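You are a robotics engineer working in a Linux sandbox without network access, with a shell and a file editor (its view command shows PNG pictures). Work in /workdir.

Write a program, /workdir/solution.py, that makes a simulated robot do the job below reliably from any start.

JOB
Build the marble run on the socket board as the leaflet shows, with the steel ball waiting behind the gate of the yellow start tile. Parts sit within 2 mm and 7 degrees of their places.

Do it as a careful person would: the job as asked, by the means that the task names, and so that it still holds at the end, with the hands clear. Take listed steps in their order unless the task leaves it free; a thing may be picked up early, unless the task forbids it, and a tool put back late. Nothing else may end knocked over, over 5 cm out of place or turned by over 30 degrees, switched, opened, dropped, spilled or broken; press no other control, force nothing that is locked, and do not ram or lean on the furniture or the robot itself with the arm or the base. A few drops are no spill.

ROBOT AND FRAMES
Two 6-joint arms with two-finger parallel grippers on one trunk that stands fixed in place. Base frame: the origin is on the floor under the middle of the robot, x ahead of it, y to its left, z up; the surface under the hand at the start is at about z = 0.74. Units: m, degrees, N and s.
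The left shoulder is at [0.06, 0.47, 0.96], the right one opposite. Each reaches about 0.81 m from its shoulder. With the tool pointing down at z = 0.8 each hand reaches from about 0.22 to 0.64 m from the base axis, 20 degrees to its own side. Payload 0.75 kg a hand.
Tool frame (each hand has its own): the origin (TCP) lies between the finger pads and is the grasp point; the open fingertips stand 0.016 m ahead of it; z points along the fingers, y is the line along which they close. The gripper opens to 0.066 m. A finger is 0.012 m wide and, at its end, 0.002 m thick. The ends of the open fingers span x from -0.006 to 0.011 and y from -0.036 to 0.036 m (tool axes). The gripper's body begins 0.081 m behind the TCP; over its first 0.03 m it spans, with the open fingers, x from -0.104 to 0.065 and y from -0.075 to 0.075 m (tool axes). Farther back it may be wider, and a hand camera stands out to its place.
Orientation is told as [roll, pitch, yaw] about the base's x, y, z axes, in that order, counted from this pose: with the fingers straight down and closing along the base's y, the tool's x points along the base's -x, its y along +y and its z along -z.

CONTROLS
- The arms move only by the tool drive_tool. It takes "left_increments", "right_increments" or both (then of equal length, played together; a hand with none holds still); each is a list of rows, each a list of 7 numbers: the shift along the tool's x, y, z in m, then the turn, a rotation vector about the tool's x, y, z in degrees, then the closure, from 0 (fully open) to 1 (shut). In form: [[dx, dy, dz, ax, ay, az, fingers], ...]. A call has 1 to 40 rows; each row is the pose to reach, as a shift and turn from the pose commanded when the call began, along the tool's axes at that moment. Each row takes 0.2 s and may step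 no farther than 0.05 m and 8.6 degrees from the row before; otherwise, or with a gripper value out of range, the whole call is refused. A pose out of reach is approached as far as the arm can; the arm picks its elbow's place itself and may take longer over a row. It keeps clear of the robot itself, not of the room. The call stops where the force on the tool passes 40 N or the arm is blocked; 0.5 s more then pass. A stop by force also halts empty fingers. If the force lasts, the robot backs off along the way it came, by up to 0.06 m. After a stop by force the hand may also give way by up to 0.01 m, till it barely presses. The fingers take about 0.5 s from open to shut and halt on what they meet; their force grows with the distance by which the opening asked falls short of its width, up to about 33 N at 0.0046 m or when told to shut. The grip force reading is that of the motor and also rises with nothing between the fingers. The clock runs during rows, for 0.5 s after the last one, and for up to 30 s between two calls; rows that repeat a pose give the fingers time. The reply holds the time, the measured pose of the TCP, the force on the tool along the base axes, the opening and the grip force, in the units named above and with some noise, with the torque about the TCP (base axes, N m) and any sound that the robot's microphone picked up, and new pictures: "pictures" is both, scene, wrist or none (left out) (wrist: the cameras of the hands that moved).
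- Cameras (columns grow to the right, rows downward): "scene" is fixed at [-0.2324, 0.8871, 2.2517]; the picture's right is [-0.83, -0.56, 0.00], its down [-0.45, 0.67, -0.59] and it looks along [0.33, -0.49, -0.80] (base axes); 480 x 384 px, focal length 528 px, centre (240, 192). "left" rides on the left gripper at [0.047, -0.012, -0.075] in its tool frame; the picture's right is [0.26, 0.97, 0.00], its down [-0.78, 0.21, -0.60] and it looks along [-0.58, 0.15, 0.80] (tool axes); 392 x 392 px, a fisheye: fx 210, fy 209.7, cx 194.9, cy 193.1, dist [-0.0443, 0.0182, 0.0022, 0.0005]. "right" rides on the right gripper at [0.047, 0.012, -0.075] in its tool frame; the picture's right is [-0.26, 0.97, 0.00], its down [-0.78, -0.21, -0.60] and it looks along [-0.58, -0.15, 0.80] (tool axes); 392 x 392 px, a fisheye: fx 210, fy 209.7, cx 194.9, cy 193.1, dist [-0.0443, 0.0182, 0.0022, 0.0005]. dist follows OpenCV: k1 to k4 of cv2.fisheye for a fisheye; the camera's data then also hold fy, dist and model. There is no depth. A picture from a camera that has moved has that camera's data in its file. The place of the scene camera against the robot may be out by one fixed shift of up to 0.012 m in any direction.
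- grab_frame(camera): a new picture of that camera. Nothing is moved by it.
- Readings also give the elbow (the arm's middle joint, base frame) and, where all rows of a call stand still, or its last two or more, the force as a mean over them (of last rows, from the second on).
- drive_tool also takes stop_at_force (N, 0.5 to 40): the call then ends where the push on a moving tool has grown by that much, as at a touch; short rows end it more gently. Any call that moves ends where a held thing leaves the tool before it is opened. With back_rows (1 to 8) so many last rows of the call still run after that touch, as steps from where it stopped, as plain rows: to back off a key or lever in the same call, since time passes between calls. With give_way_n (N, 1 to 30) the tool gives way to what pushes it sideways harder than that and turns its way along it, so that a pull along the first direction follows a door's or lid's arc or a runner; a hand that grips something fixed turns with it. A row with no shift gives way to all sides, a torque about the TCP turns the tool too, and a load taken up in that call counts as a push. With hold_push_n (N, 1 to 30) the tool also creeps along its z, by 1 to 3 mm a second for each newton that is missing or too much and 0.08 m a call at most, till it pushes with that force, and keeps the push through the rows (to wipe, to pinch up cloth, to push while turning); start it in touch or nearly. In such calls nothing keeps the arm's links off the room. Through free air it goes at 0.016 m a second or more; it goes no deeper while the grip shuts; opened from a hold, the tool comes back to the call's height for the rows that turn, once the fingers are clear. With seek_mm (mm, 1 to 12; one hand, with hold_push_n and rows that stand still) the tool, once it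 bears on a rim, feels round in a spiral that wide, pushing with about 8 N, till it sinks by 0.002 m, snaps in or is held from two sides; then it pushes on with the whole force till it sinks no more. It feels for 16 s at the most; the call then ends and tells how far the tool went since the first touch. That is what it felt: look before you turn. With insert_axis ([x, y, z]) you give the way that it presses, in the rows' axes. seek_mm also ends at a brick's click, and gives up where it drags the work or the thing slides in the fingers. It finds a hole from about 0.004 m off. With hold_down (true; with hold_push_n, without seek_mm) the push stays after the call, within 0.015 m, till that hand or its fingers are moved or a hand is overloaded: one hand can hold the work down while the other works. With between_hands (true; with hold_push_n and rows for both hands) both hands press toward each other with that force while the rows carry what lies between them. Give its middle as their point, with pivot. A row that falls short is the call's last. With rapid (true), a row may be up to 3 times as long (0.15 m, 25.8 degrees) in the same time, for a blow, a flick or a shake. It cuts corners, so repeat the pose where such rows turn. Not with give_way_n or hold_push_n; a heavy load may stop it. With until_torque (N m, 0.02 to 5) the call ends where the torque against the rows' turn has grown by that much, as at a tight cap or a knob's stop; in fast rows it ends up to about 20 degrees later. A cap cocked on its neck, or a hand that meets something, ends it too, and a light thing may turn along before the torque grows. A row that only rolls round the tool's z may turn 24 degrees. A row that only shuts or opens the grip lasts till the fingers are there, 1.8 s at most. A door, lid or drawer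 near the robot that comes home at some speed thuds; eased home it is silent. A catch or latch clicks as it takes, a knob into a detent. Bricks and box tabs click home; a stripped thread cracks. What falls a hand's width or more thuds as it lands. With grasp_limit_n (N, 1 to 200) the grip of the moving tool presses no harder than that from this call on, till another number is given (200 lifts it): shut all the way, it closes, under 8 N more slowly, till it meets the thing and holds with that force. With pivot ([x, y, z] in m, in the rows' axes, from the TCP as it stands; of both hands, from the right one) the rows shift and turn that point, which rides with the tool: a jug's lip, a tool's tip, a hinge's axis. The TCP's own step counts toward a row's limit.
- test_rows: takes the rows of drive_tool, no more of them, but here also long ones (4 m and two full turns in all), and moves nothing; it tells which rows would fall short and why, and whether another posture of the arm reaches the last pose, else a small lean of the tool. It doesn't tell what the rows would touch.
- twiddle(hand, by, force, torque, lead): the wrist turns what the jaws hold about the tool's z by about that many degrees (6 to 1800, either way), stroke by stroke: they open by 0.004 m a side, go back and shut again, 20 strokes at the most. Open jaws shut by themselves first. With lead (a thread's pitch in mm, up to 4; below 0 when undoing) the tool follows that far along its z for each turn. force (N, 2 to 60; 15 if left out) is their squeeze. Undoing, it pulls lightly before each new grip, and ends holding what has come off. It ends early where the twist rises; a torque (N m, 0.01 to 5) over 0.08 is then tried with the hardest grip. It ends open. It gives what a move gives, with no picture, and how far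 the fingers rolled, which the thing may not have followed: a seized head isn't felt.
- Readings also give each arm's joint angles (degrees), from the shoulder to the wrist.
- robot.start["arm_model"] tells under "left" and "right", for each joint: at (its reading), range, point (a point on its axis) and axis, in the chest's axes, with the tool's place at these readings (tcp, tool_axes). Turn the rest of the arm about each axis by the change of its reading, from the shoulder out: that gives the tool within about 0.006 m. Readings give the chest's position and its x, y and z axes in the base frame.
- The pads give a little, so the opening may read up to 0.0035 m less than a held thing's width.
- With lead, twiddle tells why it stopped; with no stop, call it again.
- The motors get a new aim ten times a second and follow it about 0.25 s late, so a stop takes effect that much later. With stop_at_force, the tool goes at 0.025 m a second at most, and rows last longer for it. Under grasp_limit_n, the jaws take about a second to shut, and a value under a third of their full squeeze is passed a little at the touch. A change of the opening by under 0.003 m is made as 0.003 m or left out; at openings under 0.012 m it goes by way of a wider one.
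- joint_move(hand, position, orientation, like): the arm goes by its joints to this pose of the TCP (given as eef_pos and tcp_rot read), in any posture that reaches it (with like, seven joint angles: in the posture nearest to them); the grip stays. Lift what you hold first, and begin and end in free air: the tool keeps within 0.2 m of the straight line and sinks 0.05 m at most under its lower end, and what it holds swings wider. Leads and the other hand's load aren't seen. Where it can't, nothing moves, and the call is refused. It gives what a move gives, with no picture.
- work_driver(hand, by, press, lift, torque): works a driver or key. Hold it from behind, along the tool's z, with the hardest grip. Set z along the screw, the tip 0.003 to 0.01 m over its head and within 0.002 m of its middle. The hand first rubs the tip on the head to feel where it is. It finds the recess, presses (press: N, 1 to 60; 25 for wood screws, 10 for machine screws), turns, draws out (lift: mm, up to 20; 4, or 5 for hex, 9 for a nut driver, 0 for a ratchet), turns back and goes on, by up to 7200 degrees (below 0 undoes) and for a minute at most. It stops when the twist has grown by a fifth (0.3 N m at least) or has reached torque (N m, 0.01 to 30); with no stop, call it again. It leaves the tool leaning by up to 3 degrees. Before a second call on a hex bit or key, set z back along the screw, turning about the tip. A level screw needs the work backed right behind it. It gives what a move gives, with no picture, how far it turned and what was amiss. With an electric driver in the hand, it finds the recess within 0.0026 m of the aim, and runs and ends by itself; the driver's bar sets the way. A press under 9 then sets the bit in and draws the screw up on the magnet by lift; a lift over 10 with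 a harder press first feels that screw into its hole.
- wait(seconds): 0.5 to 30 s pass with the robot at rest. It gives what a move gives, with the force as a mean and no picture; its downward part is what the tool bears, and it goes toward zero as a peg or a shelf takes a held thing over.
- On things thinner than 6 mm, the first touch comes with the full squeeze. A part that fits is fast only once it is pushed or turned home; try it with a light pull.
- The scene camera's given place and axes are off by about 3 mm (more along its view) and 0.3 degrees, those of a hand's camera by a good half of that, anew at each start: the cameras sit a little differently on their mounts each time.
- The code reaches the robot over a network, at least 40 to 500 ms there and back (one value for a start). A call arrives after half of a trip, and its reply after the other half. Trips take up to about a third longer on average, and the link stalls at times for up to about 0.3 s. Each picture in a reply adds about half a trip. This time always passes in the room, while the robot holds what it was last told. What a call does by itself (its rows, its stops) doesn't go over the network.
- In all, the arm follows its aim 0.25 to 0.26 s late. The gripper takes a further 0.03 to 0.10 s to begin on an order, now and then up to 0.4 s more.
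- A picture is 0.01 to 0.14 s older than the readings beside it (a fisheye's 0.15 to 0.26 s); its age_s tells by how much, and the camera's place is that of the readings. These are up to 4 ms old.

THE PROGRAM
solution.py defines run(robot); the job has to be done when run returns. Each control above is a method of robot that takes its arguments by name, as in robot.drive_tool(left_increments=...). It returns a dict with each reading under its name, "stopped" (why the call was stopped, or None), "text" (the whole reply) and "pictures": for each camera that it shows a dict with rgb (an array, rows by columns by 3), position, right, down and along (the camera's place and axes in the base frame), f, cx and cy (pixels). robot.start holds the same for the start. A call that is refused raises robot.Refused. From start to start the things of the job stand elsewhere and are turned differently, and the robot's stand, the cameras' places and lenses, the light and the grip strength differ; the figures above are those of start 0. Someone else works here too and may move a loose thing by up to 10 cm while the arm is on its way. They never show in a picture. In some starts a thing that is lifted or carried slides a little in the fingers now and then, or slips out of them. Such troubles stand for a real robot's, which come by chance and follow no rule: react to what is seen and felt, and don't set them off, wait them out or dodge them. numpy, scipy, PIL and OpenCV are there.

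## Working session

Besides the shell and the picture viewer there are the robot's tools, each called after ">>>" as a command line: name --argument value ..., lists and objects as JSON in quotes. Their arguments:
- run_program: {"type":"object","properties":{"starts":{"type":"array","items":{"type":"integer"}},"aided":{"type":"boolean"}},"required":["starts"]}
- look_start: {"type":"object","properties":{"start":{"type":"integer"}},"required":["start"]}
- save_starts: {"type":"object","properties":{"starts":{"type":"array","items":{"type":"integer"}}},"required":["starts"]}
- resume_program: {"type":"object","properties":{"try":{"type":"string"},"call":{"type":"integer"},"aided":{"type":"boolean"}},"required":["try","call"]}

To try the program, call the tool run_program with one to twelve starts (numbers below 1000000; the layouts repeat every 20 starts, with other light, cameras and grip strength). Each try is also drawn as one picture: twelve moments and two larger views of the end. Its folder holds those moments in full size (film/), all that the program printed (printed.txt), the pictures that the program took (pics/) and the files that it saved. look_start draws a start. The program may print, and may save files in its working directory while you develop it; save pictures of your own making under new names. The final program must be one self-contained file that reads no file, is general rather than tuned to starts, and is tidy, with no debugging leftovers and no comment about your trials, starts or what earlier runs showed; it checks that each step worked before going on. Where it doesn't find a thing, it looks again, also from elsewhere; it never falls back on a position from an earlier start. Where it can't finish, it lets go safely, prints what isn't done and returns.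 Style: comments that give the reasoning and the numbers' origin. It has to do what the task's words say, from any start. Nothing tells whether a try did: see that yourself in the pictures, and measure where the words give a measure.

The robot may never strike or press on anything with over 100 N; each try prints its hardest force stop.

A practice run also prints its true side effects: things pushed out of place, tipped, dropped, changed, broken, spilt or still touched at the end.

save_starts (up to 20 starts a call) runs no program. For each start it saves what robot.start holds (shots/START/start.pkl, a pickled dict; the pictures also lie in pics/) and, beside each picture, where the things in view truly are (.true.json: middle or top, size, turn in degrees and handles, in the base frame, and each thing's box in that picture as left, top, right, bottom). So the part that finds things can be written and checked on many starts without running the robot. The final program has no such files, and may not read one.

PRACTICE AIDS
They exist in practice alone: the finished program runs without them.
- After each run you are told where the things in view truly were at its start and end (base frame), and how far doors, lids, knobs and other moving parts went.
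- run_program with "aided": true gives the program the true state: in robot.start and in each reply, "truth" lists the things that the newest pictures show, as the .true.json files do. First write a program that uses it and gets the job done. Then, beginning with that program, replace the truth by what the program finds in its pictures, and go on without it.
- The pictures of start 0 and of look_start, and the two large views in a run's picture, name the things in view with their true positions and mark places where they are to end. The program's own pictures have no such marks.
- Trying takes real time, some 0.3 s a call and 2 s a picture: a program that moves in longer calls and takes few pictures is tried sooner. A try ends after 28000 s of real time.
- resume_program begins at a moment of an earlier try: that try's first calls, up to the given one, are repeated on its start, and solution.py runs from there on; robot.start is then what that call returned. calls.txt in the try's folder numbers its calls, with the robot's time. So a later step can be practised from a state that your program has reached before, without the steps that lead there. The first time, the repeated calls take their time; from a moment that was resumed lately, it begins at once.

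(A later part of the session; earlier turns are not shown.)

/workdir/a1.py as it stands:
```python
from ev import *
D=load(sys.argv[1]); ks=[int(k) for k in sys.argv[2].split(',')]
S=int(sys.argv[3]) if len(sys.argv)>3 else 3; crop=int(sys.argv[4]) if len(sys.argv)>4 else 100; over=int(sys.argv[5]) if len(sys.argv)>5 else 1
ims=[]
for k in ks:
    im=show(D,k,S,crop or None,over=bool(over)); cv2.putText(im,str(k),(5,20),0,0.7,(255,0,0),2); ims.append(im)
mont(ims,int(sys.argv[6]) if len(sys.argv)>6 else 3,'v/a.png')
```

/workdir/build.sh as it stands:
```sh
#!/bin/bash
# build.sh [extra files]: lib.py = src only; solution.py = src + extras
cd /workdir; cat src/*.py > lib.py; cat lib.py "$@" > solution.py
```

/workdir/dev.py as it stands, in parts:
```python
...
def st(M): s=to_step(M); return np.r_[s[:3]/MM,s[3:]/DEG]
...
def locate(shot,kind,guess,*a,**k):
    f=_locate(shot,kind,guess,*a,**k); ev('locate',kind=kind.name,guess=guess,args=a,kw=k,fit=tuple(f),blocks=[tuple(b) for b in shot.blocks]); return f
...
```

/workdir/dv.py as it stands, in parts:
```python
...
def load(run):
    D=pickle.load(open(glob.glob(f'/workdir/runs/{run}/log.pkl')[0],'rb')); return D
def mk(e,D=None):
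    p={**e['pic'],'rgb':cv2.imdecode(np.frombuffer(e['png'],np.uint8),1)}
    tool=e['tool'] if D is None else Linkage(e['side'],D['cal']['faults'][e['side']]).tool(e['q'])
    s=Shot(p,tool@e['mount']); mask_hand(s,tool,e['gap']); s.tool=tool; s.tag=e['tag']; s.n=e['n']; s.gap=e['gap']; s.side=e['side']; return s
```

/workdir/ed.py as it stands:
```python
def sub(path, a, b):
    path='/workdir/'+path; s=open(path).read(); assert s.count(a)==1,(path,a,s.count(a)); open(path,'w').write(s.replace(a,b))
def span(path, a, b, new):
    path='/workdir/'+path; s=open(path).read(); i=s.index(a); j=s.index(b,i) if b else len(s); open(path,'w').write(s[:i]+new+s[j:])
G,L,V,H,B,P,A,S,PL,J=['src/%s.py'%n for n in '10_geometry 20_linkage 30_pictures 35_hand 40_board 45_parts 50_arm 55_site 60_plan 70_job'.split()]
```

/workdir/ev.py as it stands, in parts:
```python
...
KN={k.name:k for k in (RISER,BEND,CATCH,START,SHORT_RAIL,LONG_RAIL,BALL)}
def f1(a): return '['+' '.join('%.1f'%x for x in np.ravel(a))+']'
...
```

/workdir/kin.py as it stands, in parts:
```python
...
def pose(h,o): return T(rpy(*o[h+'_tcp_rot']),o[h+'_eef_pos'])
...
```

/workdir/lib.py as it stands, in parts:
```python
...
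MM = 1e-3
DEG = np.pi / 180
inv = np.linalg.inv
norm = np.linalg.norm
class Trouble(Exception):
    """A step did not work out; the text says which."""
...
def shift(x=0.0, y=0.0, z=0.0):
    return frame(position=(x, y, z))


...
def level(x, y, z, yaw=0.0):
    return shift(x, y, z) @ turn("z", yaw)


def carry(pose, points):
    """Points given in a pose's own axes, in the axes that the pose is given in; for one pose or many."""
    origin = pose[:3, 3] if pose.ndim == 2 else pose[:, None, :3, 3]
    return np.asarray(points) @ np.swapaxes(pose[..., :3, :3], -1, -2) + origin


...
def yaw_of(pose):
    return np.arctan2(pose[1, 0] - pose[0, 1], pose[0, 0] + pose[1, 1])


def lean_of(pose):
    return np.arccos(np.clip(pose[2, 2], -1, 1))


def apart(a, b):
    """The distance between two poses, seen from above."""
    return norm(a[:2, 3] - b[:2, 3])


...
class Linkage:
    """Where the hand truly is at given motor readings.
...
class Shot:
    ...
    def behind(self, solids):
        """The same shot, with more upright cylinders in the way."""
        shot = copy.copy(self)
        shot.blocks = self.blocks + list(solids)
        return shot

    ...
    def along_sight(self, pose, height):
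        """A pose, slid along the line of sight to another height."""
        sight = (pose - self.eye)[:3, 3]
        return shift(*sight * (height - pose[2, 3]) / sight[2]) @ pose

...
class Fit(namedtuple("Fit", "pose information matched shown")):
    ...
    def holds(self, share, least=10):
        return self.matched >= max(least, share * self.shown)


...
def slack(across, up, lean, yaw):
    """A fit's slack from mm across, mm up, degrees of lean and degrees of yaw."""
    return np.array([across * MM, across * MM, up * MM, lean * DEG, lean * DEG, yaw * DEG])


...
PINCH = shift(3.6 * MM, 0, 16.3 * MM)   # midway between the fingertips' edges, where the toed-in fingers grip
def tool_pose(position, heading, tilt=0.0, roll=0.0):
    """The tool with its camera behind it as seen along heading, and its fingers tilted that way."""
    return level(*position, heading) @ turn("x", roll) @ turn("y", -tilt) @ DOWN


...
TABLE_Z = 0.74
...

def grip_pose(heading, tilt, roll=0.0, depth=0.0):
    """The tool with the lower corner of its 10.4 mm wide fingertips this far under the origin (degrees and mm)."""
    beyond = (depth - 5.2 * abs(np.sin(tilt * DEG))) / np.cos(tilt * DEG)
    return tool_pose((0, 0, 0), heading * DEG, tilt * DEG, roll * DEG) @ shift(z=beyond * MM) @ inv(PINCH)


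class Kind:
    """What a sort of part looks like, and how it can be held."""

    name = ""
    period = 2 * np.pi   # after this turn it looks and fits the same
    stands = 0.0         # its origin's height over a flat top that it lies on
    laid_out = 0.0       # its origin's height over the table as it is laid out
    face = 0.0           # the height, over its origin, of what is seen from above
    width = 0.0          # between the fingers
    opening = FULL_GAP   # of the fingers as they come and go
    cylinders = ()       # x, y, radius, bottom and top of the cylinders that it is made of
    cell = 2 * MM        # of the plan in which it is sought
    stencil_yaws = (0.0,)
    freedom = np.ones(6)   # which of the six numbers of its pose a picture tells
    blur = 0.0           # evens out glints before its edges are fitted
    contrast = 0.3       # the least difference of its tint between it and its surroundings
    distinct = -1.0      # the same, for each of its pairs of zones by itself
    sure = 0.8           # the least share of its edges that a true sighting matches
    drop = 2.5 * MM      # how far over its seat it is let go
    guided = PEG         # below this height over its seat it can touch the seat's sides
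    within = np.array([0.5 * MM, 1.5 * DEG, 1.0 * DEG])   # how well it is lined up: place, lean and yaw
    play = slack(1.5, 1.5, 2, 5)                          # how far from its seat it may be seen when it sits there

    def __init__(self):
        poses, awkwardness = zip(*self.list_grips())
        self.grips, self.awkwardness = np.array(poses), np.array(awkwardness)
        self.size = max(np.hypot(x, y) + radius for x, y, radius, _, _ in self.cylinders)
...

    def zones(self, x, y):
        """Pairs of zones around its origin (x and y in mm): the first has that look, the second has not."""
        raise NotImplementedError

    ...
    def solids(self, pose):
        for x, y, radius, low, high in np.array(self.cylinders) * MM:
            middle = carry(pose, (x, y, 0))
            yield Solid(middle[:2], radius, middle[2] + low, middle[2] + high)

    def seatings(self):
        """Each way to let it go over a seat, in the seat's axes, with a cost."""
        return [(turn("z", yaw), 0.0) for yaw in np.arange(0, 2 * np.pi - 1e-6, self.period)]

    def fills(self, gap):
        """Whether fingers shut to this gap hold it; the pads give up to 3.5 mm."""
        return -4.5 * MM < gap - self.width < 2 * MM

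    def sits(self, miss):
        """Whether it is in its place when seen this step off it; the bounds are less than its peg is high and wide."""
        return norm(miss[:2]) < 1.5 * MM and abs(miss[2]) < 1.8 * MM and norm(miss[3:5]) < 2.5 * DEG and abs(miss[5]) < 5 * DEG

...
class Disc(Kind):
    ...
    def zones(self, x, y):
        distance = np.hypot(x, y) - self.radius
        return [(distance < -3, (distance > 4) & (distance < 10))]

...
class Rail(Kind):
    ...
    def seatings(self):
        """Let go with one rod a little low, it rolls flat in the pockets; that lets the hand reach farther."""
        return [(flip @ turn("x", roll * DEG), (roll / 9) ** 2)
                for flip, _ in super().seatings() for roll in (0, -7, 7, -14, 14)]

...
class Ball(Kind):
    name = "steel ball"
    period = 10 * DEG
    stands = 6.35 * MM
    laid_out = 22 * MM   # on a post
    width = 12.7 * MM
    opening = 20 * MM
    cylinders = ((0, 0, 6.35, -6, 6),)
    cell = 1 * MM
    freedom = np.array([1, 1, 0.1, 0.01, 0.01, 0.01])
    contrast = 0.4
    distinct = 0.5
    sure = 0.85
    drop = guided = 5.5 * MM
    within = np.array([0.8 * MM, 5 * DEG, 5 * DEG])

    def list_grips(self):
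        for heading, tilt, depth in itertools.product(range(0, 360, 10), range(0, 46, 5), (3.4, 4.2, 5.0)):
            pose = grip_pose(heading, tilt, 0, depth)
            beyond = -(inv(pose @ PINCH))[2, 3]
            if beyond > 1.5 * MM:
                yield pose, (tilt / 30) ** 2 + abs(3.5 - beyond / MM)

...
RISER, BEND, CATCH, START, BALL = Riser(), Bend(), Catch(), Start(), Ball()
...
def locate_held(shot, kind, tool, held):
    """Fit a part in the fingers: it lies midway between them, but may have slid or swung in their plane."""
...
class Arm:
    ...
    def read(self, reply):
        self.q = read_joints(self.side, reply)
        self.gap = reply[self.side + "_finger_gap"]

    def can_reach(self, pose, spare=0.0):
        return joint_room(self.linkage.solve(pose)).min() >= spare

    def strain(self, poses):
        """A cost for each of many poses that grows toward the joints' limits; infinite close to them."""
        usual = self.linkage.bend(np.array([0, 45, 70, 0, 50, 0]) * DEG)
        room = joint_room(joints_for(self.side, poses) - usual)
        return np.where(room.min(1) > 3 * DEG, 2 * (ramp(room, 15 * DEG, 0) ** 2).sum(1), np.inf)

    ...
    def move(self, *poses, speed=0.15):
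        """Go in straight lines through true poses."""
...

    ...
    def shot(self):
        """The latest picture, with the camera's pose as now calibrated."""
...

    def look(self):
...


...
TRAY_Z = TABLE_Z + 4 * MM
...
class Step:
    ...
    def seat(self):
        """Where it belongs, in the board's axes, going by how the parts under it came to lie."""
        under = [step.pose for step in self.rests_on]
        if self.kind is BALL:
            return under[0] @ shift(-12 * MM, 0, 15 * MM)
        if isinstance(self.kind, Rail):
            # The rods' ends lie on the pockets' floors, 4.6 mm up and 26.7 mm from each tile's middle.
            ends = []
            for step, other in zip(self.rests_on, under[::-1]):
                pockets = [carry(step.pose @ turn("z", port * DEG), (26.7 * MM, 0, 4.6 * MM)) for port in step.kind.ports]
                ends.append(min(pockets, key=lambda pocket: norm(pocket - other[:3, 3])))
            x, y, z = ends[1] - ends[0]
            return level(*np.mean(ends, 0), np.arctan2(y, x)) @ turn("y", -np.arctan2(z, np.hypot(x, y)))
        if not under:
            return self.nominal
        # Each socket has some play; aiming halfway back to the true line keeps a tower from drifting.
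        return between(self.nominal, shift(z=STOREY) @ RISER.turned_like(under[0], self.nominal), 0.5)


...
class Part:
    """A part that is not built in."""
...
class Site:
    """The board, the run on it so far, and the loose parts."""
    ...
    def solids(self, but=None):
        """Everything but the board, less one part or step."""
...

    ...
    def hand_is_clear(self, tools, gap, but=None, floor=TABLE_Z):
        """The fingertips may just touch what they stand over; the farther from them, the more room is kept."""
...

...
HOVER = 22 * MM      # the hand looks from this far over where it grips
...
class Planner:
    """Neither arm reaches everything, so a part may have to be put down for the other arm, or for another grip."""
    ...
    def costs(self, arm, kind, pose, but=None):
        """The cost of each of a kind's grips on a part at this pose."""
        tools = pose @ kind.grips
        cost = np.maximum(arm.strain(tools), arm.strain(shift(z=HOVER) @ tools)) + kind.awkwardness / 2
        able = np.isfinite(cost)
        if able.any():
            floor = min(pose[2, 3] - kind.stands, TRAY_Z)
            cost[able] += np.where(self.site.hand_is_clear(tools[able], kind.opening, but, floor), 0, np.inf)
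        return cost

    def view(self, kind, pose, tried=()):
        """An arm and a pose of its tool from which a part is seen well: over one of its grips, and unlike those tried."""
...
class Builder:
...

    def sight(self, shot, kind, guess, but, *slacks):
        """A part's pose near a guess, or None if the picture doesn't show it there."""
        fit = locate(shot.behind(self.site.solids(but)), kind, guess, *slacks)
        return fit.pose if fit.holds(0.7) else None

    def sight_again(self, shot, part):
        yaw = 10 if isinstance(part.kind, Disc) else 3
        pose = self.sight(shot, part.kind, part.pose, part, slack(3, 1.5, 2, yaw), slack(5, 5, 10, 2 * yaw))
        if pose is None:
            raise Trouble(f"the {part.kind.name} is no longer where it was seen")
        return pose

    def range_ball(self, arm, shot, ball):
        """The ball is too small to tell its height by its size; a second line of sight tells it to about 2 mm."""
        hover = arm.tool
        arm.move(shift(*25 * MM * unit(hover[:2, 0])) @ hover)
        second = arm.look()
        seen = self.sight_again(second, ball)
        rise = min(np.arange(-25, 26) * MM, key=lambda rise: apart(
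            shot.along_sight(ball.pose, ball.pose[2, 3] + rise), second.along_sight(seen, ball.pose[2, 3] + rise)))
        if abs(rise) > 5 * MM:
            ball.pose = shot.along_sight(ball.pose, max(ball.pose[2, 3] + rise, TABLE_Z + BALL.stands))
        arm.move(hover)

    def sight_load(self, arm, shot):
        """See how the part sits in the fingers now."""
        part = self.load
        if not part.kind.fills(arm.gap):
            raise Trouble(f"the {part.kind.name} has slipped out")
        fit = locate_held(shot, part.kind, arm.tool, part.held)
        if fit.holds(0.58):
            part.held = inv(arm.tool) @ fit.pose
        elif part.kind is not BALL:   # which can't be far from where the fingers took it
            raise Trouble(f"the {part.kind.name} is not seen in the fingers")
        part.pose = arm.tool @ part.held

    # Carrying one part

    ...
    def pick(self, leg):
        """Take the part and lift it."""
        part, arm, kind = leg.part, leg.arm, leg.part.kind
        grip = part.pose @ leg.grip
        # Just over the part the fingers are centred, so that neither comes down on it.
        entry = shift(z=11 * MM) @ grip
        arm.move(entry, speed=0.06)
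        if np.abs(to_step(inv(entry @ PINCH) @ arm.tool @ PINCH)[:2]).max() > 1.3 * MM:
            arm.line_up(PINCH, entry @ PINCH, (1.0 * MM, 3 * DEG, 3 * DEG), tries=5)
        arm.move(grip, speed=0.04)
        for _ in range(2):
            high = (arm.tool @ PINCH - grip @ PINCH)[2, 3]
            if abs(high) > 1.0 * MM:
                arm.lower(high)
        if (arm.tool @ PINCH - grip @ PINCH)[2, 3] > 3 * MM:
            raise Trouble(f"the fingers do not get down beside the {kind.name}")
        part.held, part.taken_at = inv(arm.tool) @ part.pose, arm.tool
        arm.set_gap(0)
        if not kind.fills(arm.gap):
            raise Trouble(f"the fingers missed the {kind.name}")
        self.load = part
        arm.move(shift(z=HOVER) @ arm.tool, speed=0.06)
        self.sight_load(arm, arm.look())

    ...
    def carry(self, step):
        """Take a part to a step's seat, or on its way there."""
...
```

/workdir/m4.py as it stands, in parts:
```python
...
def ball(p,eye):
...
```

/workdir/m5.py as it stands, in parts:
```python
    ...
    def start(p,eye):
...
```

```bash
cd /workdir && python3 ev.py 012_start25 '' | head -c 2600; cat > a4.py <<'E'
from ev import *
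D=load('012_start25')
for e in D['ev']:
    if e['what'] in('state',): print(e['step'],[(n,f1(p[:3,3]*1e3),'%.0f'%(yaw_of(p)/DEG),'%.1f'%(lean_of(p)/DEG)) for n,p in e['loose']])
E
python3 a4.py
```

```text
== the rail from tower 2 to 3 t=473: #2 appr 84/104 [0.6 -2.0 -1.1 0.3 0.1 -0.4]; 
  LEG R15 final c0.3 n=362; LU1; #3 pick 69/89 [-0.1 0.1 1.3 -0.1 0.3 -0.3]; gap 12.1 held[-0.2 0.0 1.1 -0.0 0.3 -0.3]
   #4 inse 64/90 [-0.3 0.1 0.4 0.9 0.4 -0.3]; B 161/168; #4 trac 13/14 [0.0 -0.1 0.0 -0.0 -0.0 0.0]; #4 trac 15/16 [0.1 0.3 0.0 0.0 -0.0 0.3]; LU3; #5 inse 66/89 [-0.0 0.1 -0.1 0.5 0.0 -0.4]; B 146/154; #5 trac 41/41 [0.0 -0.0 0.0 -0.0 -0.0 0.0]; #5 trac 18/18 [-0.1 0.5 0.0 0.0 -0.0 -0.9]; LU4; #6 inse 74/87 [0.0 0.1 -0.1 -0.3 0.3 -0.4]; B 129/137; #6 trac 40/40 [0.0 -0.2 0.1 0.0 -0.0 0.1]; #6 trac 16/16 [-0.0 0.5 0.0 0.0 -0.0 -2.1]; B 208/225; #7 trac 61/63 [0.0 -0.1 0.0 0.0 -0.0 -0.0]; #7 trac 18/18 [0.0 0.5 0.0 0.0 -0.0 -2.0]; #7 chec 84/96 [-0.0 0.5 1.0 -0.0 -0.9 0.2]; CHECK True [-0.0 0.5 1.0 -0.0 -0.9 0.2] 
== the rail from tower 1 to 2 t=516: #8 appr 68/76 [1.0 -0.7 -0.1 0.1 -0.1 0.1]; 
  LEG R6 relay c7.4 n=388; #9 pick 44/62 [0.5 -0.0 -0.2 -0.4 -0.3 0.1]; gap 12.1 held[-0.4 -0.0 -0.7 -0.2 -0.4 0.1]
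   #10 put_ 48/62 [-1.0 0.2 1.5 0.2 0.9 0.0]; #11 appr 63/76 [-0.4 -1.3 0.4 2.8 -0.6 -0.0]; TROUBLE(n=403) no arm can take the short track rail to its place; 
== recover403 t=546: B 562/595; B 208/219; #13 trac 63/63 [0.0 -0.0 0.1 0.0 -0.0 -0.1]; #13 trac 12/12 [0.2 -0.0 0.0 0.0 0.0 -0.7]; #13 chec 81/96 [-0.1 0.4 0.8 -0.9 -0.7 0.1]; CHECK True [-0.1 0.4 0.8 -0.9 -0.7 0.1] B 110/110; #14 chec 77/79 [-0.0 0.1 -0.2 -0.1 0.2 0.5]; CHECK True [-0.0 0.1 -0.2 -0.1 0.2 0.5] B 143/163; #15 chec 91/95 [0.3 0.3 -0.0 0.1 0.4 -0.5]; CHECK True [0.3 0.3 -0.0 0.1 0.4 -0.5] 
== the rail from tower 1 to 2 t=569: #27 appr 62/72 [-0.8 -2.8 -4.9 0.7 -0.6 -0.1]; TROUBLE(n=443) no arm can take the short track rail to its place; 
== recover443 t=623: B 554/568; B 205/218; #29 trac 58/63 [0.0 -0.1 0.0 0.0 0.0 0.0]; #29 trac 12/13 [0.2 -0.1 0.0 0.0 0.0 -0.7]; #29 chec 86/96 [-0.1 0.3 1.0 -1.4 -0.8 0.1]; CHECK True [-0.1 0.3 1.0 -1.4 -0.8 0.1] B 110/110; #30 chec 77/80 [0.0 0.2 -0.3 -0.2 -0.1 0.6]; CHECK True [0.0 0.2 -0.3 -0.2 -0.1 0.6] B 117/157; #31 chec 91/96 [0.2 0.3 -0.2 -0.0 0.3 -0.4]; CHECK True [0.2 0.3 -0.2 -0.0 0.3 -0.4] 
== the rail from tower 1 to 2 t=646: #43 appr 54/67 [-1.2 -2.6 -4.6 1.5 0.6 -0.1]; TROUBLE(n=483) no arm can take the short track rail to its place; 
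== recover483 t=699: B 587/593; B 207/221; #45 trac 63/63 [-0.0 -0.0 0.0 -0.0 -0.1 -0.1]; #45 trac 12/13 [0.2 -0.1 0.0 0.0 0.0 -0.7]; #45 chec 85/96 [-0.1 0.4 1.0 -1.5 -0.7 0.1]; CHECK True [-0.1 0.4 1.0 -1.5 -0.7 0.1] B 110/110; #46 chec 77/80 [-0.0 0.1 -0.2 -0.2 0.2 0.6]; CHECK True [-0.0 0.1 -0.2 -the rail from tower 2 to 3 []
the rail from tower 1 to 2 [('short track rail', '[450.8 -389.8 756.3]', '88', '1.2'), ('steel ball', '[341.8 -334.0 762.0]', '-0', '0.0'), ('short track rail', '[454.8 -286.2 756.4]', '88', '0.9')]
the rail from tower 1 to 2 [('short track rail', '[450.8 -389.8 756.3]', '88', '1.2'), ('steel ball', '[341.8 -334.0 762.0]', '-0', '0.0'), ('short track rail', '[297.5 27.6 745.6]', '30', '0.0')]
the rail from tower 1 to 2 []
the rail from tower 1 to 2 []
the rail from tower 1 to 2 []
```

```bash
cd /workdir && cat >> ev.py <<'E'
E
cat > rb.py <<'E'
from ev import *
class FakeRobot:
    def __init__(s): s.start=pickle.load(open('shots/0/start.pkl','rb')); s.Refused=Exception
def rebuild(D,R):
    b=Builder(FakeRobot()); b.calibration.linkage={s:Linkage(s,f) for s,f in R['faults'].items()}; b.calibration.place=R['place']
    b.site=Site(b.calibration.board); b.site.board=R['board']; b.planner=Planner(b.site,b.arms)
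    for x in b.site.steps: x.pose=R['built'].get(x.name)
    b.site.loose=[Part(KN[n],p) for n,p in R['loose']]
    for a in b.arms: a.mount=R['mounts'][a.side]
    return b
def states(D): return [e for e in D['ev'] if e['what']=='state']
E
cat > a4.py <<'E'
from rb import *
D=load('012_start25'); b=rebuild(D,states(D)[2]); p=b.site.loose[2]
e=[e for e in D['ev'] if e['shot']==11 and e['what']=='locate'][0]
for P in(p.pose,e['fit'][0]):
  for a in b.arms:
    t=P@p.kind.grips; s=np.maximum(a.strain(t),a.strain(shift(z=HOVER)@t)); c=b.planner.costs(a,p.kind,P,p); print(a.side,np.isfinite(s).sum(),np.isfinite(c).sum(),c.min(), f1(P[:3,3]*1e3))
E
python3 a4.py
```

```text
right 289 16 0.5840347326168346 [297.5 27.6 745.6]
left 462 24 0.575 [297.5 27.6 745.6]
right 293 0 inf [297.8 26.3 746.0]
left 448 0 inf [297.8 26.3 746.0]
```

```bash
cd /workdir && cat > e1.py <<'E'
from ed import *
sub(PL,'''            floor = min(pose[2, 3] - kind.stands, TRAY_Z)
''','''            # A rail on the table is so low that the fingertips have to feel for the table.
            floor = min(pose[2, 3] - kind.stands, TRAY_Z) - 1.5 * MM
''')
span(J,'''    def sight(self, shot''','''    def range_ball''','''    def sight(self, shot, part):
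        """A loose part's pose, close to where it was last seen; a slight lean is more likely the picture's than its own."""
        yaw = 10 if isinstance(part.kind, Disc) else 3
        fit = locate(shot.behind(self.site.solids(part)), part.kind, part.pose, slack(3, 1.5, 2, yaw), slack(5, 5, 10, 2 * yaw))
        if not fit.holds(0.68):
            raise Trouble(f"the {part.kind.name} is no longer where it was seen")
        return fit.pose if lean_of(fit.pose) > 4 * DEG else level(*fit.pose[:3, 3], yaw_of(fit.pose))

''')
s=open(J).read().replace('sight_again','sight'); open(J,'w').write(s)
sub(J,'''[2, 3] > 3 * MM:
            raise Trouble(f"the fingers do not''','''[2, 3] > 4 * MM:
            raise Trouble(f"the fingers do not''')
E
python3 e1.py && ./build.sh && python3 res.py 012_start25 'tower 1 to 2' 1 && ./build.sh dev.py resume.py; sed -n '395,402p' runs/012_start25/calls.txt | cut -c1-150
```

```text
call 399 the rail from tower 1 to 2
395 530.8 s grab_frame
396 532.6 s drive_tool
397 533.8 s drive_tool
398 534.8 s drive_tool
399 536.5 s drive_tool
400 538.4 s drive_tool
401 540.4 s joint_move
402 544.6 s drive_tool
```

>>> resume_program --try "012_start25" --call 399

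```text
start 25: the program ran to its end; ended at 875 s after 200 calls; force stops 0; side effects: none; picture: runs/013_start25/film.png
truly, at the start (base frame, m): socket board middle [0.442, 0.001, 0.748], turned -101.0 degrees; teal riser middle [0.302, 0.359, 0.75], turned -83.0 degrees; teal riser middle [0.302, 0.271, 0.75], turned -101.0 degrees; teal riser middle [0.374, 0.359, 0.75], turned -70.0 degrees; teal riser middle [0.374, 0.271, 0.75], turned -87.0 degrees; teal riser middle [0.446, 0.359, 0.75], turned -106.0 degrees; teal riser middle [0.446, 0.271, 0.75], turned -78.0 degrees; teal riser middle [0.518, 0.359, 0.75], turned -95.0 degrees; teal riser middle [0.518, 0.271, 0.75], turned -66.0 degrees; yellow start tile middle [0.295, -0.385, 0.754], turned -17.0 degrees; white bend tile middle [0.392, -0.28, 0.751], turned 73.0 degrees; white bend tile middle [0.393, -0.389, 0.751], turned 8.0 degrees; orange catch tile middle [0.298, -0.277, 0.751], turned -127.0 degrees; short track rail middle [0.46, -0.285, 0.754], turned -92.0 degrees; long track rail middle [0.504, -0.338, 0.754], turned -92.0 degrees; short track rail middle [0.457, -0.389, 0.754], turned -92.0 degrees
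truly, at the end (base frame, m): socket board middle [0.442, 0.001, 0.748], turned -101.0 degrees; teal riser middle [0.421, 0.159, 0.78], turned 139.0 degrees; teal riser middle [0.42, 0.159, 0.77], turned -161.0 degrees; teal riser middle [0.42, 0.159, 0.76], turned -161.0 degrees; teal riser middle [0.51, 0.079, 0.78], turned -101.0 degrees; teal riser middle [0.476, -0.097, 0.76], turned -163.0 degrees; teal riser middle [0.511, 0.08, 0.76], turned -161.0 degrees; teal riser middle [0.51, 0.079, 0.77], turned -41.0 degrees; yellow start tile middle [0.421, 0.158, 0.803], turned -41.0 degrees; white bend tile middle [0.476, -0.097, 0.77], turned 15.0 degrees; white bend tile middle [0.51, 0.08, 0.79], turned 79.0 degrees; orange catch tile middle [0.362, -0.136, 0.76], turned -160.0 degrees; short track rail middle [0.465, 0.119, 0.796], turned 138.0 degrees; long track rail middle [0.494, -0.009, 0.781], turned -100.0 degrees; short track rail middle [0.419, -0.115, 0.766], turned 20.0 degrees; steel ball middle [0.356, -0.346, 0.757], turned 55.0 degrees
truly, parts that move: blue release key slides from 0 (shut) to 5 (open) mm: -0 at the start, -0 to -0 on the way, -0 at the end
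Trouble: the fingers missed the steel ball
Trouble: the steel ball is no longer where it was seen
Trouble: the steel ball is no longer where it was seen
Trouble: the fingers missed the steel ball
Trouble: the fingers missed the steel ball
Trouble: the fingers missed the steel ball
Not done: the ball behind the gate
clock 875 calls 599 shots 48
```

```bash
cd /workdir && python3 ev.py 013_start25 'rail|ball' | head -c 3000; cat > a4.py <<'E'
from ev import *
D=load('013_start25')
for e in D['ev']:
    if 'ball' in e['step']:
        if e['what']=='range_ball': print('range',e['shot'],f1(e['pose'][:3,3]*1e3))
        if e['what']=='approach': print('grip',f1(st(inv(e['grip']@PINCH))),'pinch in ball',f1((e['grip']@PINCH)[:3,3]*1e3))
        if e['what']=='set_gap' and e['phase']=='pick': print(e['n'],'gap',e['gap'],f1((e['tool']@PINCH)[:3,3]*1e3))
E
python3 a4.py
```

```text
== the rail from tower 1 to 2 t=538: #0 appr 69/75 [-0.1 -0.9 0.1 9.2 -1.9 -0.2]; 
  LEG L7 final c1.5 n=405; #1 pick 53/63 [-0.3 0.3 0.6 -2.2 1.4 -0.2]; gap 12.1 held[-0.2 0.0 -1.1 -2.0 1.5 -0.2]
   #2 inse 41/63 [0.5 0.1 -1.3 -2.9 -1.5 0.2]; B 196/207; #2 trac 72/73 [0.1 0.1 0.1 0.0 0.0 0.1]; #2 trac 20/20 [-0.0 0.0 -0.0 -0.0 -0.0 0.0]; LU6; #3 inse 47/63 [-0.2 0.1 0.3 -1.0 0.6 -0.2]; B 178/184; #3 trac 62/63 [0.0 0.1 0.0 0.0 0.0 -0.1]; #3 trac 27/27 [-0.2 0.0 0.0 -0.0 -0.0 0.0]; LU12!; #4 inse 45/63 [0.5 0.1 -1.3 -1.6 -0.5 0.0]; B 168/176; #4 trac 63/64 [0.1 0.1 0.1 0.0 0.0 0.3]; #4 trac 28/28 [-0.0 0.1 -0.0 -0.0 0.0 -0.0]; B 241/253; #5 trac 88/88 [0.1 0.1 0.1 0.0 0.0 0.0]; #5 trac 63/64 [-0.0 0.2 -0.0 -0.1 -0.0 0.1]; #5 chec 49/60 [-1.2 -0.2 -0.4 0.5 -1.3 -0.2]; CHECK True [-1.2 -0.2 -0.4 0.5 -1.3 -0.2] 
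== the rail from tower 3 to 4 t=588: #6 appr 68/76 [0.6 -1.4 -0.7 -0.1 -1.1 0.6]; 
  LEG R0 final c0.0 n=445; #7 pick 46/63 [0.1 0.1 0.8 1.2 -1.9 -0.0]; gap 12.1 held[1.1 0.1 -0.1 1.3 -2.4 -0.0]
   #8 inse 41/62 [-0.1 -0.1 0.2 1.1 1.4 -0.0]; B 177/179; #8 trac 66/72 [-0.3 -0.0 0.1 0.0 -0.0 -2.3]; #8 trac 29/30 [-0.1 -0.2 -0.0 0.0 -0.0 0.0]; LU6; #9 inse 42/62 [-0.5 0.2 1.0 -1.0 -0.0 0.1]; B 197/229; #9 trac 63/64 [-0.2 -0.0 0.1 0.0 -0.0 -0.2]; #9 trac 33/36 [-0.1 -0.4 0.0 0.0 -0.0 0.3]; LU1; #10 inse 47/62 [0.2 0.1 -0.4 0.4 0.4 0.1]; B 191/223; #10 trac 64/65 [-0.1 -0.1 0.1 0.0 0.0 -0.6]; #10 trac 34/39 [-0.3 -0.2 -0.1 0.0 -0.0 0.4]; B 272/294; #11 trac 73/74 [0.0 -0.1 0.1 0.0 -0.0 -0.2]; #11 trac 56/60 [-0.2 -0.2 -0.0 0.0 -0.0 0.3]; #11 chec 51/68 [-0.7 -0.2 0.9 -0.2 -0.3 0.0]; CHECK True [-0.7 -0.2 0.9 -0.2 -0.3 0.0] 
== the ball behind the gate t=627: #12 appr 19/24 [5.3 -4.2 -0.0 -0.0 0.0 0.0]; #13 appr 19/24 [1.8 -0.3 -0.0 0.0 -0.0 0.0]; 
  LEG R45 final c4.9 n=475; TROUBLE(n=478) the fingers missed the steel ball; #19 appr 16/24 [-3.1 6.6 -0.0 0.0 -0.0 0.0]; TROUBLE(n=497) the steel ball is no longer where it was seen; #25 appr 24/24 [-3.8 7.6 -0.0 -0.0 -0.0 0.0]; #26 appr 16/24 [-1.1 1.6 -0.0 -0.0 -0.0 0.0]; TROUBLE(n=518) the steel ball is no longer where it was seen; #32 appr 24/24 [-3.7 7.6 -0.0 -0.0 -0.0 0.0]; #33 appr 18/24 [-0.6 0.8 -0.0 0.0 -0.0 0.0]; 
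  LEG R45 final c4.9 n=540; TROUBLE(n=545) the fingers missed the steel ball; #39 appr 23/24 [-2.7 7.8 -0.0 -0.0 -0.0 0.0]; #40 appr 23/24 [-0.7 1.0 0.0 0.0 -0.0 0.0]; 
  LEG R45 final c4.9 n=567; TROUBLE(n=570) the fingers missed the steel ball; #46 appr 20/24 [-2.6 7.4 -0.0 0.0 -0.0 0.0]; #47 appr 22/24 [-0.8 1.5 -0.0 0.0 -0.0 0.0]; 
  LEG R45 final c4.8 n=592; LU1; TROUBLE(n=596) the fingers missed the steel ball;
range 13 [347.1 -338.2 762.0]
grip [0.0 -0.0 -1.9 151.2 -40.5 -62.6] pinch in ball [-1.1 0.7 -1.3]
478 gap 0.0 [346.0 -337.2 762.3]
range 33 [335.2 -325.3 762.0]
grip [0.0 0.0 -1.9 -58.0 -124.5 24.0] pinch in ball [0.9 -1.0 -1.3]
545 gap 0.0 [336.5 -329.3 762.5]
range 40 [341.8 -333.2 762.0]
grip [0.0 0.0 -1.9 -69.2 -119.8 28.7] pinch in ball [0.7 -1.1 -1.3]
570 gap 0.0 [343.0 -334.5 761.6]
range 47 [346.0 -337.3 762.0]
grip [0.0 0.0 -1.9 -69.2 -119.8 28.7] pinch in ball [0.7 -1.1 -1.3]
596 gap 0.0 [347.3 -338.8 761.9]
```

```bash
cd /workdir && python3 a1.py 013_start25 12,13,19,39,40,46 3 70 1 && cat > a4.py <<'E'
from ev import *
D=load('013_start25')
R={}
for e in D['ev']:
    if e['what']=='locate' and e['kind']=='steel ball' and e['fit'][2]>=16:
        s=mk(D['shots'][e['shot']]); P=e['fit'][0]; print(e['shot'],e['phase'],e['fit'][2:],'eye',f1(s.eye[:3,3]*1e3),[f1(s.along_sight(P,z)[:2,3]*1e3) for z in(0.755,0.759,0.762)])
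for l in D['log']:
    if 472<=l[0]<=479 or 592<=l[0]<=597: print(l[0],l[1],l[4].get('right_eef_pos'),l[4].get('right_force'),l[4].get('right_finger_gap'))
E
python3 a4.py
```

```text
12 approach (19, 24) eye [415.8 -393.2 817.9] ['[338.6 -331.4]', '[343.5 -335.3]', '[347.2 -338.3]']
13 approach (19, 24) eye [436.2 -406.7 819.7] ['[338.5 -330.4]', '[344.5 -335.1]', '[349.0 -338.6]']
18 scan (24, 24) eye [319.0 -319.1 970.5] ['[339.9 -333.2]', '[339.5 -332.9]', '[339.2 -332.8]']
19 approach (16, 24) eye [287.1 -252.0 817.7] ['[342.2 -335.4]', '[338.6 -330.1]', '[336.0 -326.1]']
24 scan (24, 24) eye [319.0 -316.9 971.3] ['[340.0 -333.6]', '[339.6 -333.3]', '[339.3 -333.0]']
25 approach (24, 24) eye [287.0 -253.4 816.4] ['[341.7 -334.6]', '[338.1 -329.3]', '[335.4 -325.3]']
26 approach (16, 24) eye [270.7 -233.8 816.9] ['[342.4 -335.2]', '[337.8 -328.6]', '[334.3 -323.7]']
31 scan (24, 24) eye [318.5 -318.1 972.3] ['[339.6 -333.4]', '[339.2 -333.1]', '[338.9 -332.9]']
32 approach (24, 24) eye [286.4 -252.4 817.6] ['[341.4 -334.5]', '[337.9 -329.2]', '[335.2 -325.3]']
33 approach (18, 24) eye [271.3 -233.7 818.1] ['[342.5 -335.8]', '[338.0 -329.3]', '[334.6 -324.5]']
38 scan (24, 24) eye [319.1 -317.6 969.7] ['[345.3 -341.8]', '[344.8 -341.4]', '[344.5 -341.0]']
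39 approach (23, 24) eye [307.0 -253.2 816.5] ['[346.2 -343.4]', '[343.7 -337.5]', '[341.8 -333.1]']
40 approach (23, 24) eye [295.0 -231.3 818.2] ['[346.8 -344.7]', '[343.5 -337.5]', '[341.1 -332.2]']
45 scan (24, 24) eye [318.5 -316.5 970.2] ['[349.5 -345.6]', '[349.0 -345.1]', '[348.5 -344.7]']
46 approach (20, 24) eye [310.8 -256.2 816.4] ['[350.4 -347.6]', '[347.9 -341.7]', '[345.9 -337.2]']
47 approach (22, 24) eye [299.0 -235.4 817.3] ['[351.0 -348.4]', '[347.6 -341.1]', '[345.1 -335.7]']
472 grab_frame None None None
473 drive_tool [0.3698, -0.3503, 0.7947] [-9.8, -0.8, 1.2] 0.0191
474 grab_frame None None None
475 drive_tool [0.3475, -0.3367, 0.7908] [3.2, 0.7, -4.2] 0.0191
476 drive_tool [0.3583, -0.3412, 0.7814] [-3.6, -1.1, 0.4] 0.0191
477 drive_tool [0.357, -0.3401, 0.7705] [-6.4, 0.4, 1.5] 0.0191
478 drive_tool [0.3571, -0.34, 0.7713] [-3.2, -0.8, -0.3] 0.0
479 drive_tool [0.3566, -0.3401, 0.7718] [-2.5, -0.8, -1.2] 0.01
592 drive_tool [0.3444, -0.3373, 0.789] [1.9, 2.0, -5.4] 0.019
593 drive_tool [0.3434, -0.3278, 0.7809] [4.5, 6.2, -2.4] 0.019
594 drive_tool [0.3418, -0.3284, 0.7803] [-2.3, -2.9, -0.5] 0.019
595 drive_tool [0.3423, -0.3278, 0.7696] [0.3, 1.0, -1.5] 0.019
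596 drive_tool [0.3423, -0.3283, 0.7701] [0.1, -0.3, -2.5] 0.0
597 drive_tool [0.3419, -0.3286, 0.7705] [0.2, -1.0, -2.0] 0.01
```

View /workdir/v/a.png

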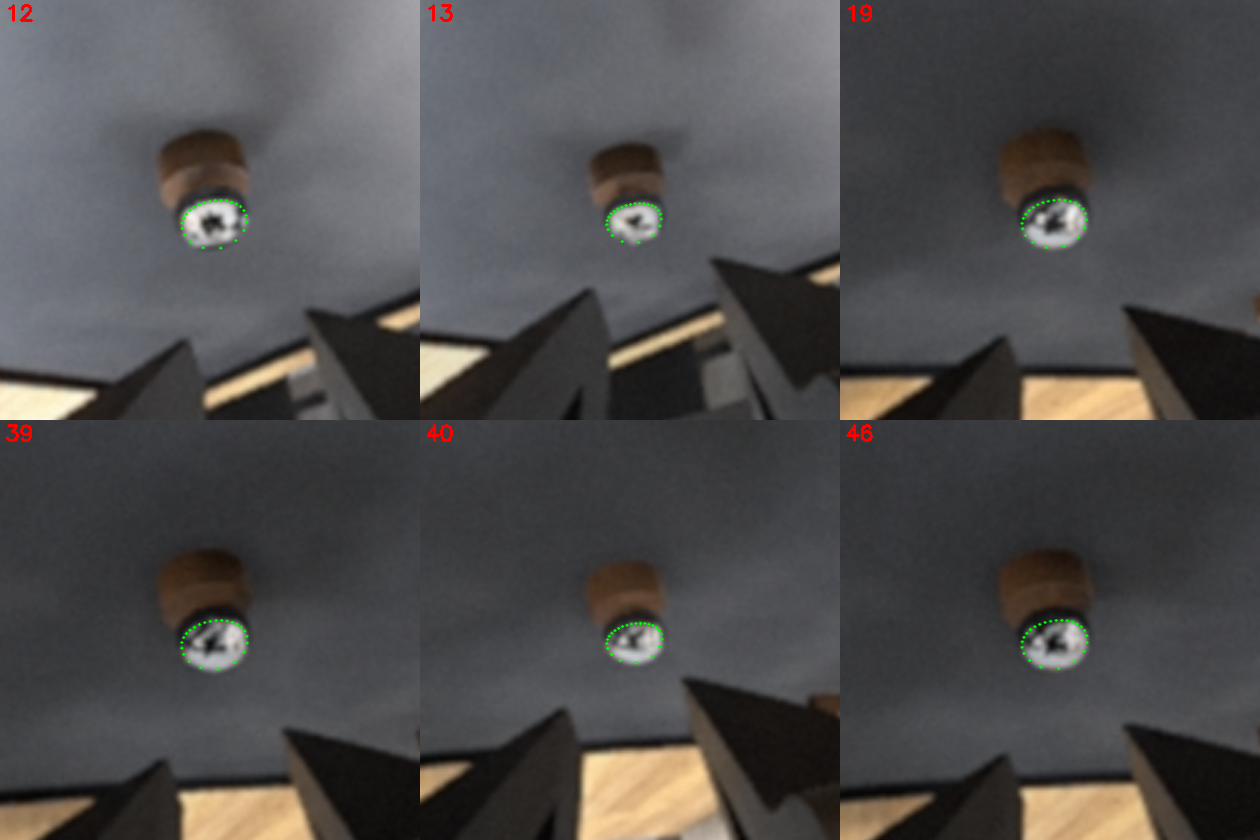

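```bash
cd /workdir && cat > e1.py <<'E'
from ed import *
sub(P,'laid_out = 22 * MM   # on a post','laid_out = 17 * MM   # on a post')
span(P,'''        for heading, tilt, depth in itertools.product(range(0, 360, 10)''','''    def zones(self, x, y):
        """Its surr''','''        for heading, tilt, depth in itertools.product(range(0, 360, 10), range(0, 46, 5), (3.4, 4.4)):
            # Tilted fingers take it nearer to their lower corner, which leaves more of them beyond its middle.
            pose = grip_pose(heading, tilt, 0, depth, -2.6 * np.sin(tilt * DEG))
            yield pose, (tilt / 30) ** 2 + (4.4 - depth)

''')
span(P,'def grip_pose','class Kind','''def grip_pose(heading, tilt, roll, depth, offset=0.0):
    """The tool with the lower corner of its 10.4 mm wide fingertips this far under the origin (degrees and mm).

    With an offset, the tool is shifted along its x.
    """
    lean = np.sin(tilt * DEG)
    beyond = (depth - 5.2 * abs(lean) - offset * lean) / np.cos(tilt * DEG)
    return tool_pose((0, 0, 0), heading * DEG, tilt * DEG, roll * DEG) @ shift(offset * MM, 0, beyond * MM) @ inv(PINCH)


''')
sub(P,'''    sure = 0.8           # the least share of its edges that a true sighting matches
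''','''    sure = 0.8           # the least share of its edges that match where it is found anew
    likely = 0.68        # the same, where it is expected
''')
sub(P,'''    sure = 0.85
''','''    sure = 0.85
    likely = 0.55
''')
sub(J,'if not fit.holds(0.68):','if not fit.holds(part.kind.likely):')
span(J,'    def range_ball','    def sight_load','''    def range_ball(self, arm, shot, ball):
        """The ball is too small to tell its height by its size; a second line of sight tells it to about 1 mm."""
        hover = arm.tool
        views = [hover @ shift(-15 * MM, side * 26 * MM) for side in (-1, 1)]
        views = [view for view in views if arm.can_reach(view) and self.site.hand_is_clear(view[None], arm.gap, ball)[0]]
        if views:
            arm.move(views[0])
            second = arm.look()
            seen = self.sight(second, ball)
            height = min(np.arange(TABLE_Z + 4 * MM, TABLE_Z + 35 * MM, 0.25 * MM),
                         key=lambda z: apart(shot.along_sight(ball.pose, z), second.along_sight(seen, z)))
            # If that about agrees with where it was thought to lie, the two are equally good.
            agrees = abs(height - ball.pose[2, 3]) < 4 * MM
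            ball.pose = shot.along_sight(ball.pose, (height + ball.pose[2, 3]) / 2 if agrees else height)
            arm.move(hover)

''')
E
python3 e1.py && ./build.sh && python3 - <<'E'
from lib import *
for t in (0,20,45):
    g=grip_pose(0,t,0,4.4,-2.6*np.sin(t*DEG)); c=carry(g,np.array([(8.8,0,16.3),(-1.6,0,16.3)])*MM); print(t,(c*1e3).round(1).tolist(),(inv(g@PINCH)[:3,3]*1e3).round(1))
E
python3 res.py 013_start25 'ball' 0 && ./build.sh dev.py resume.py
```

```text
0 [[-5.2, 0.0, -4.4], [5.2, 0.0, -4.4]] [-0.   0.  -4.4]
20 [[-3.0, 0.0, -4.4], [6.8, 0.0, -0.8]] [ 0.9  0.  -3.1]
45 [[-0.4, 0.0, -4.4], [7.0, 0.0, 3.0]] [ 1.8  0.  -2.9]
call 470 the ball behind the gate
```

>>> resume_program --try "013_start25" --call 470

```text
start 25: the program ran to its end; ended at 699 s after 42 calls; force stops 0; side effects: none; picture: runs/014_start25/film.png
truly, at the start (base frame, m): socket board middle [0.442, 0.001, 0.748], turned -101.0 degrees; teal riser middle [0.302, 0.359, 0.75], turned -83.0 degrees; teal riser middle [0.302, 0.271, 0.75], turned -101.0 degrees; teal riser middle [0.374, 0.359, 0.75], turned -70.0 degrees; teal riser middle [0.374, 0.271, 0.75], turned -87.0 degrees; teal riser middle [0.446, 0.359, 0.75], turned -106.0 degrees; teal riser middle [0.446, 0.271, 0.75], turned -78.0 degrees; teal riser middle [0.518, 0.359, 0.75], turned -95.0 degrees; teal riser middle [0.518, 0.271, 0.75], turned -66.0 degrees; yellow start tile middle [0.295, -0.385, 0.754], turned -17.0 degrees; white bend tile middle [0.392, -0.28, 0.751], turned 73.0 degrees; white bend tile middle [0.393, -0.389, 0.751], turned 8.0 degrees; orange catch tile middle [0.298, -0.277, 0.751], turned -127.0 degrees; short track rail middle [0.46, -0.285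, 0.754], turned -92.0 degrees; long track rail middle [0.504, -0.338, 0.754], turned -92.0 degrees; short track rail middle [0.457, -0.389, 0.754], turned -92.0 degrees
truly, at the end (base frame, m): socket board middle [0.442, 0.001, 0.748], turned -101.0 degrees; teal riser middle [0.421, 0.158, 0.79], turned -162.0 degrees; teal riser middle [0.421, 0.159, 0.78], turned 139.0 degrees; teal riser middle [0.42, 0.159, 0.77], turned -161.0 degrees; teal riser middle [0.42, 0.159, 0.76], turned -161.0 degrees; teal riser middle [0.51, 0.079, 0.78], turned -101.0 degrees; teal riser middle [0.511, 0.08, 0.76], turned -161.0 degrees; teal riser middle [0.51, 0.079, 0.77], turned -41.0 degrees; yellow start tile middle [0.421, 0.158, 0.803], turned -41.0 degrees; white bend tile middle [0.51, 0.08, 0.79], turned 79.0 degrees; orange catch tile middle [0.362, -0.136, 0.76], turned -160.0 degrees; short track rail middle [0.465, 0.119, 0.796], turned 138.0 degrees; long track rail middle [0.494, -0.009, 0.781], turned -100.0 degrees; short track rail middle [0.419, -0.115, 0.766], turned 20.0 degrees; steel ball middle [0.414, 0.164, 0.812], turned -10.0 degrees; tile tray middle [0.392, -0.335, 0.746], turned -92.0 degrees
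truly, parts that move: blue release key slides from 0 (shut) to 5 (open) mm: -0 at the start, -0 to -0 on the way, -0 at the end
clock 699 calls 512 shots 11
```

```bash
cd /workdir && python3 ev.py 014_start25 '' | head -c 3000; python3 a1.py 014_start25 2,3,4,5,6,7 3 70 1
```

```text
== the ball behind the gate t=629: #0 appr 21/24 [5.2 -4.0 -0.0 -0.0 -0.0 0.0]; #1 appr 20/24 [-0.4 2.2 -0.0 -0.0 -0.0 0.0]; 
  LEG R45 final c3.5 n=477; #2 pick 7/12 [1.3 -1.0 -0.2 0.0 0.0 -0.0]; gap 10.9 held[0.6 -0.2 0.0 -0.2 -0.1 -0.1]
   #3 inse 9/13 [-11.0 6.3 0.4 -0.0 -0.0 -0.0]; B 181/187; #3 trac 99/109 [-0.0 0.1 0.0 0.0 -0.0 0.0]; LU0; #4 inse 9/12 [-11.0 6.3 0.4 -0.0 -0.0 -0.0]; B 158/164; #4 trac 74/82 [-0.1 0.1 -0.0 0.0 -0.0 0.1]; B 176/184; #5 trac 92/103 [0.0 0.0 0.0 0.0 -0.0 -0.1]; #5 chec 5/10 [-0.0 -3.7 -0.1 0.0 -0.0 -0.0]; CHECK False [nan nan nan nan nan nan] B 120/137; #6 trac 59/63 [-0.1 0.0 -0.0 -0.0 0.0 -0.2]; #6 chec 19/24 [4.0 0.8 0.0 -0.0 0.0 0.0]; CHECK True [4.0 0.8 0.0 0.0 0.0 0.0] B 126/146; #7 trac 59/65 [-0.1 0.0 -0.0 -0.0 -0.0 -0.0]; #7 chec 18/24 [3.0 1.1 0.0 0.0 0.0 -0.0]; CHECK True [3.0 1.1 0.0 -0.0 -0.0 -0.0] B 202/204; #8 trac 70/70 [-0.2 -0.0 0.1 0.0 -0.0 -0.0]; #8 trac 59/61 [-0.1 -0.2 -0.0 0.0 0.0 0.1]; #8 chec 60/68 [-0.5 -0.4 0.6 -0.0 -0.8 0.2]; CHECK True [-0.5 -0.4 0.6 -0.0 -0.8 0.2] B 220/223; #9 trac 68/68 [0.1 0.0 0.1 0.0 0.0 0.1]; #9 trac 59/59 [0.1 0.1 0.0 -0.1 0.0 -0.0]; #9 chec 52/66 [-1.3 -0.3 1.0 -0.5 -0.4 -0.3]; CHECK True [-1.3 -0.3 1.0 -0.5 -0.4 -0.3] B 215/227; #10 trac 64/68 [0.1 -0.0 0.1 -0.0 -0.0 -0.1]; #10 trac 12/12 [0.1 0.2 0.0 -0.0 -0.0 0.1]; #10 chec 83/96 [-0.4 0.2 -0.6 1.3 -0.1 -0.2]; CHECK True [-0.4 0.2 -0.6 1.3 -0.1 -0.2]
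```

View /workdir/v/a.png

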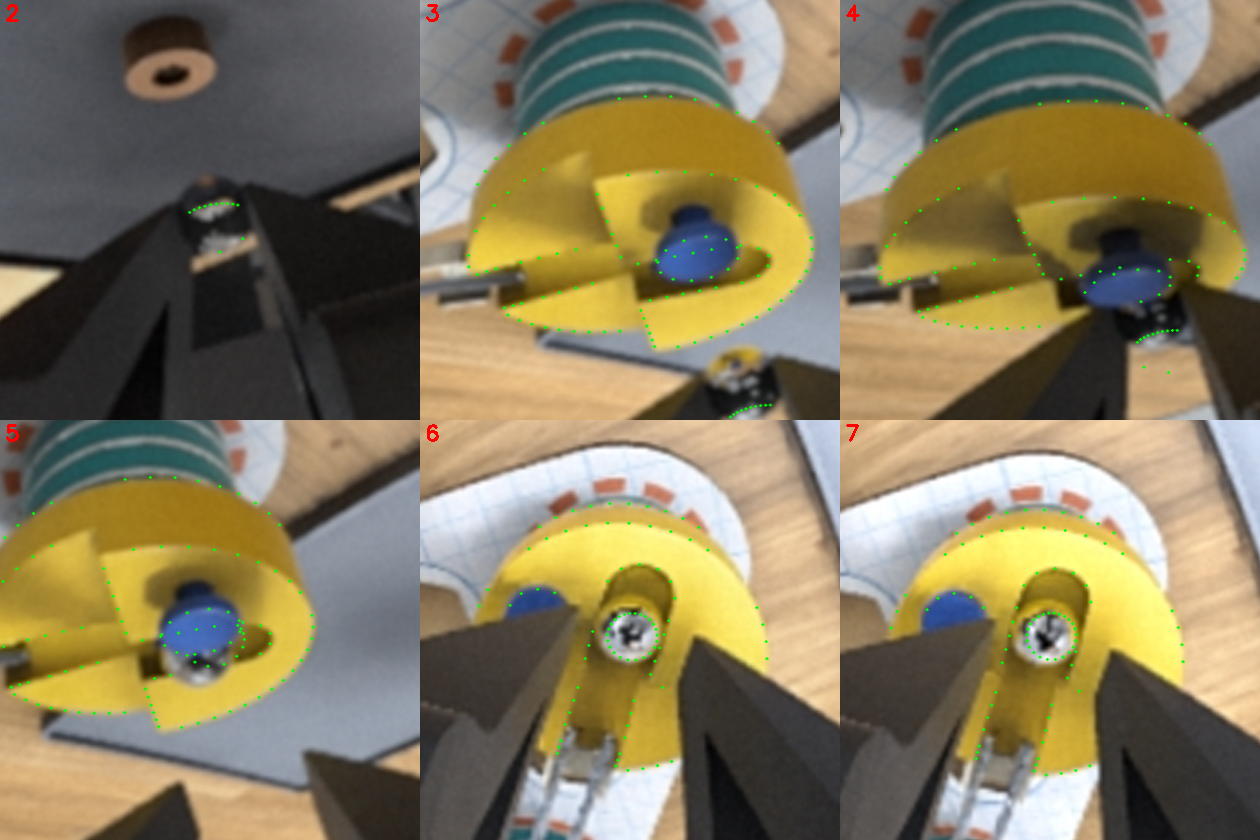

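```bash
cd /workdir && cat > e1.py <<'E'
from ed import *
span(J,'''        fit = locate_held(''','''        part.pose = arm.tool @ part.held

''','''        # The ball mirrors the black fingers, and can't slide far without falling.
        if part.kind is not BALL:
            fit = locate_held(shot, part.kind, arm.tool, part.held)
            if not fit.holds(0.58):
                raise Trouble(f"the {part.kind.name} is not seen in the fingers")
            part.held = inv(arm.tool) @ fit.pose
''')
sub(S,'shift(-12 * MM, 0, 15 * MM)','shift(-8.5 * MM, 0, 15.5 * MM)')
sub(P,'''    drop = guided = 5.5 * MM''','''    drop = guided = 5 * MM''')
sub(P,'''    def sits(self, miss):
        return norm(miss[:3]) < 5 * MM''','''    def seatings(self):
        """Let go a little up the groove, it rolls down to the gate."""
        return [(shift(-3.5 * MM) @ way, cost) for way, cost in super().seatings()]

    def sits(self, miss):
        return norm(miss[:3]) < 4.5 * MM''')
E
python3 e1.py && ./build.sh dev.py
```

```text
(no output)
```

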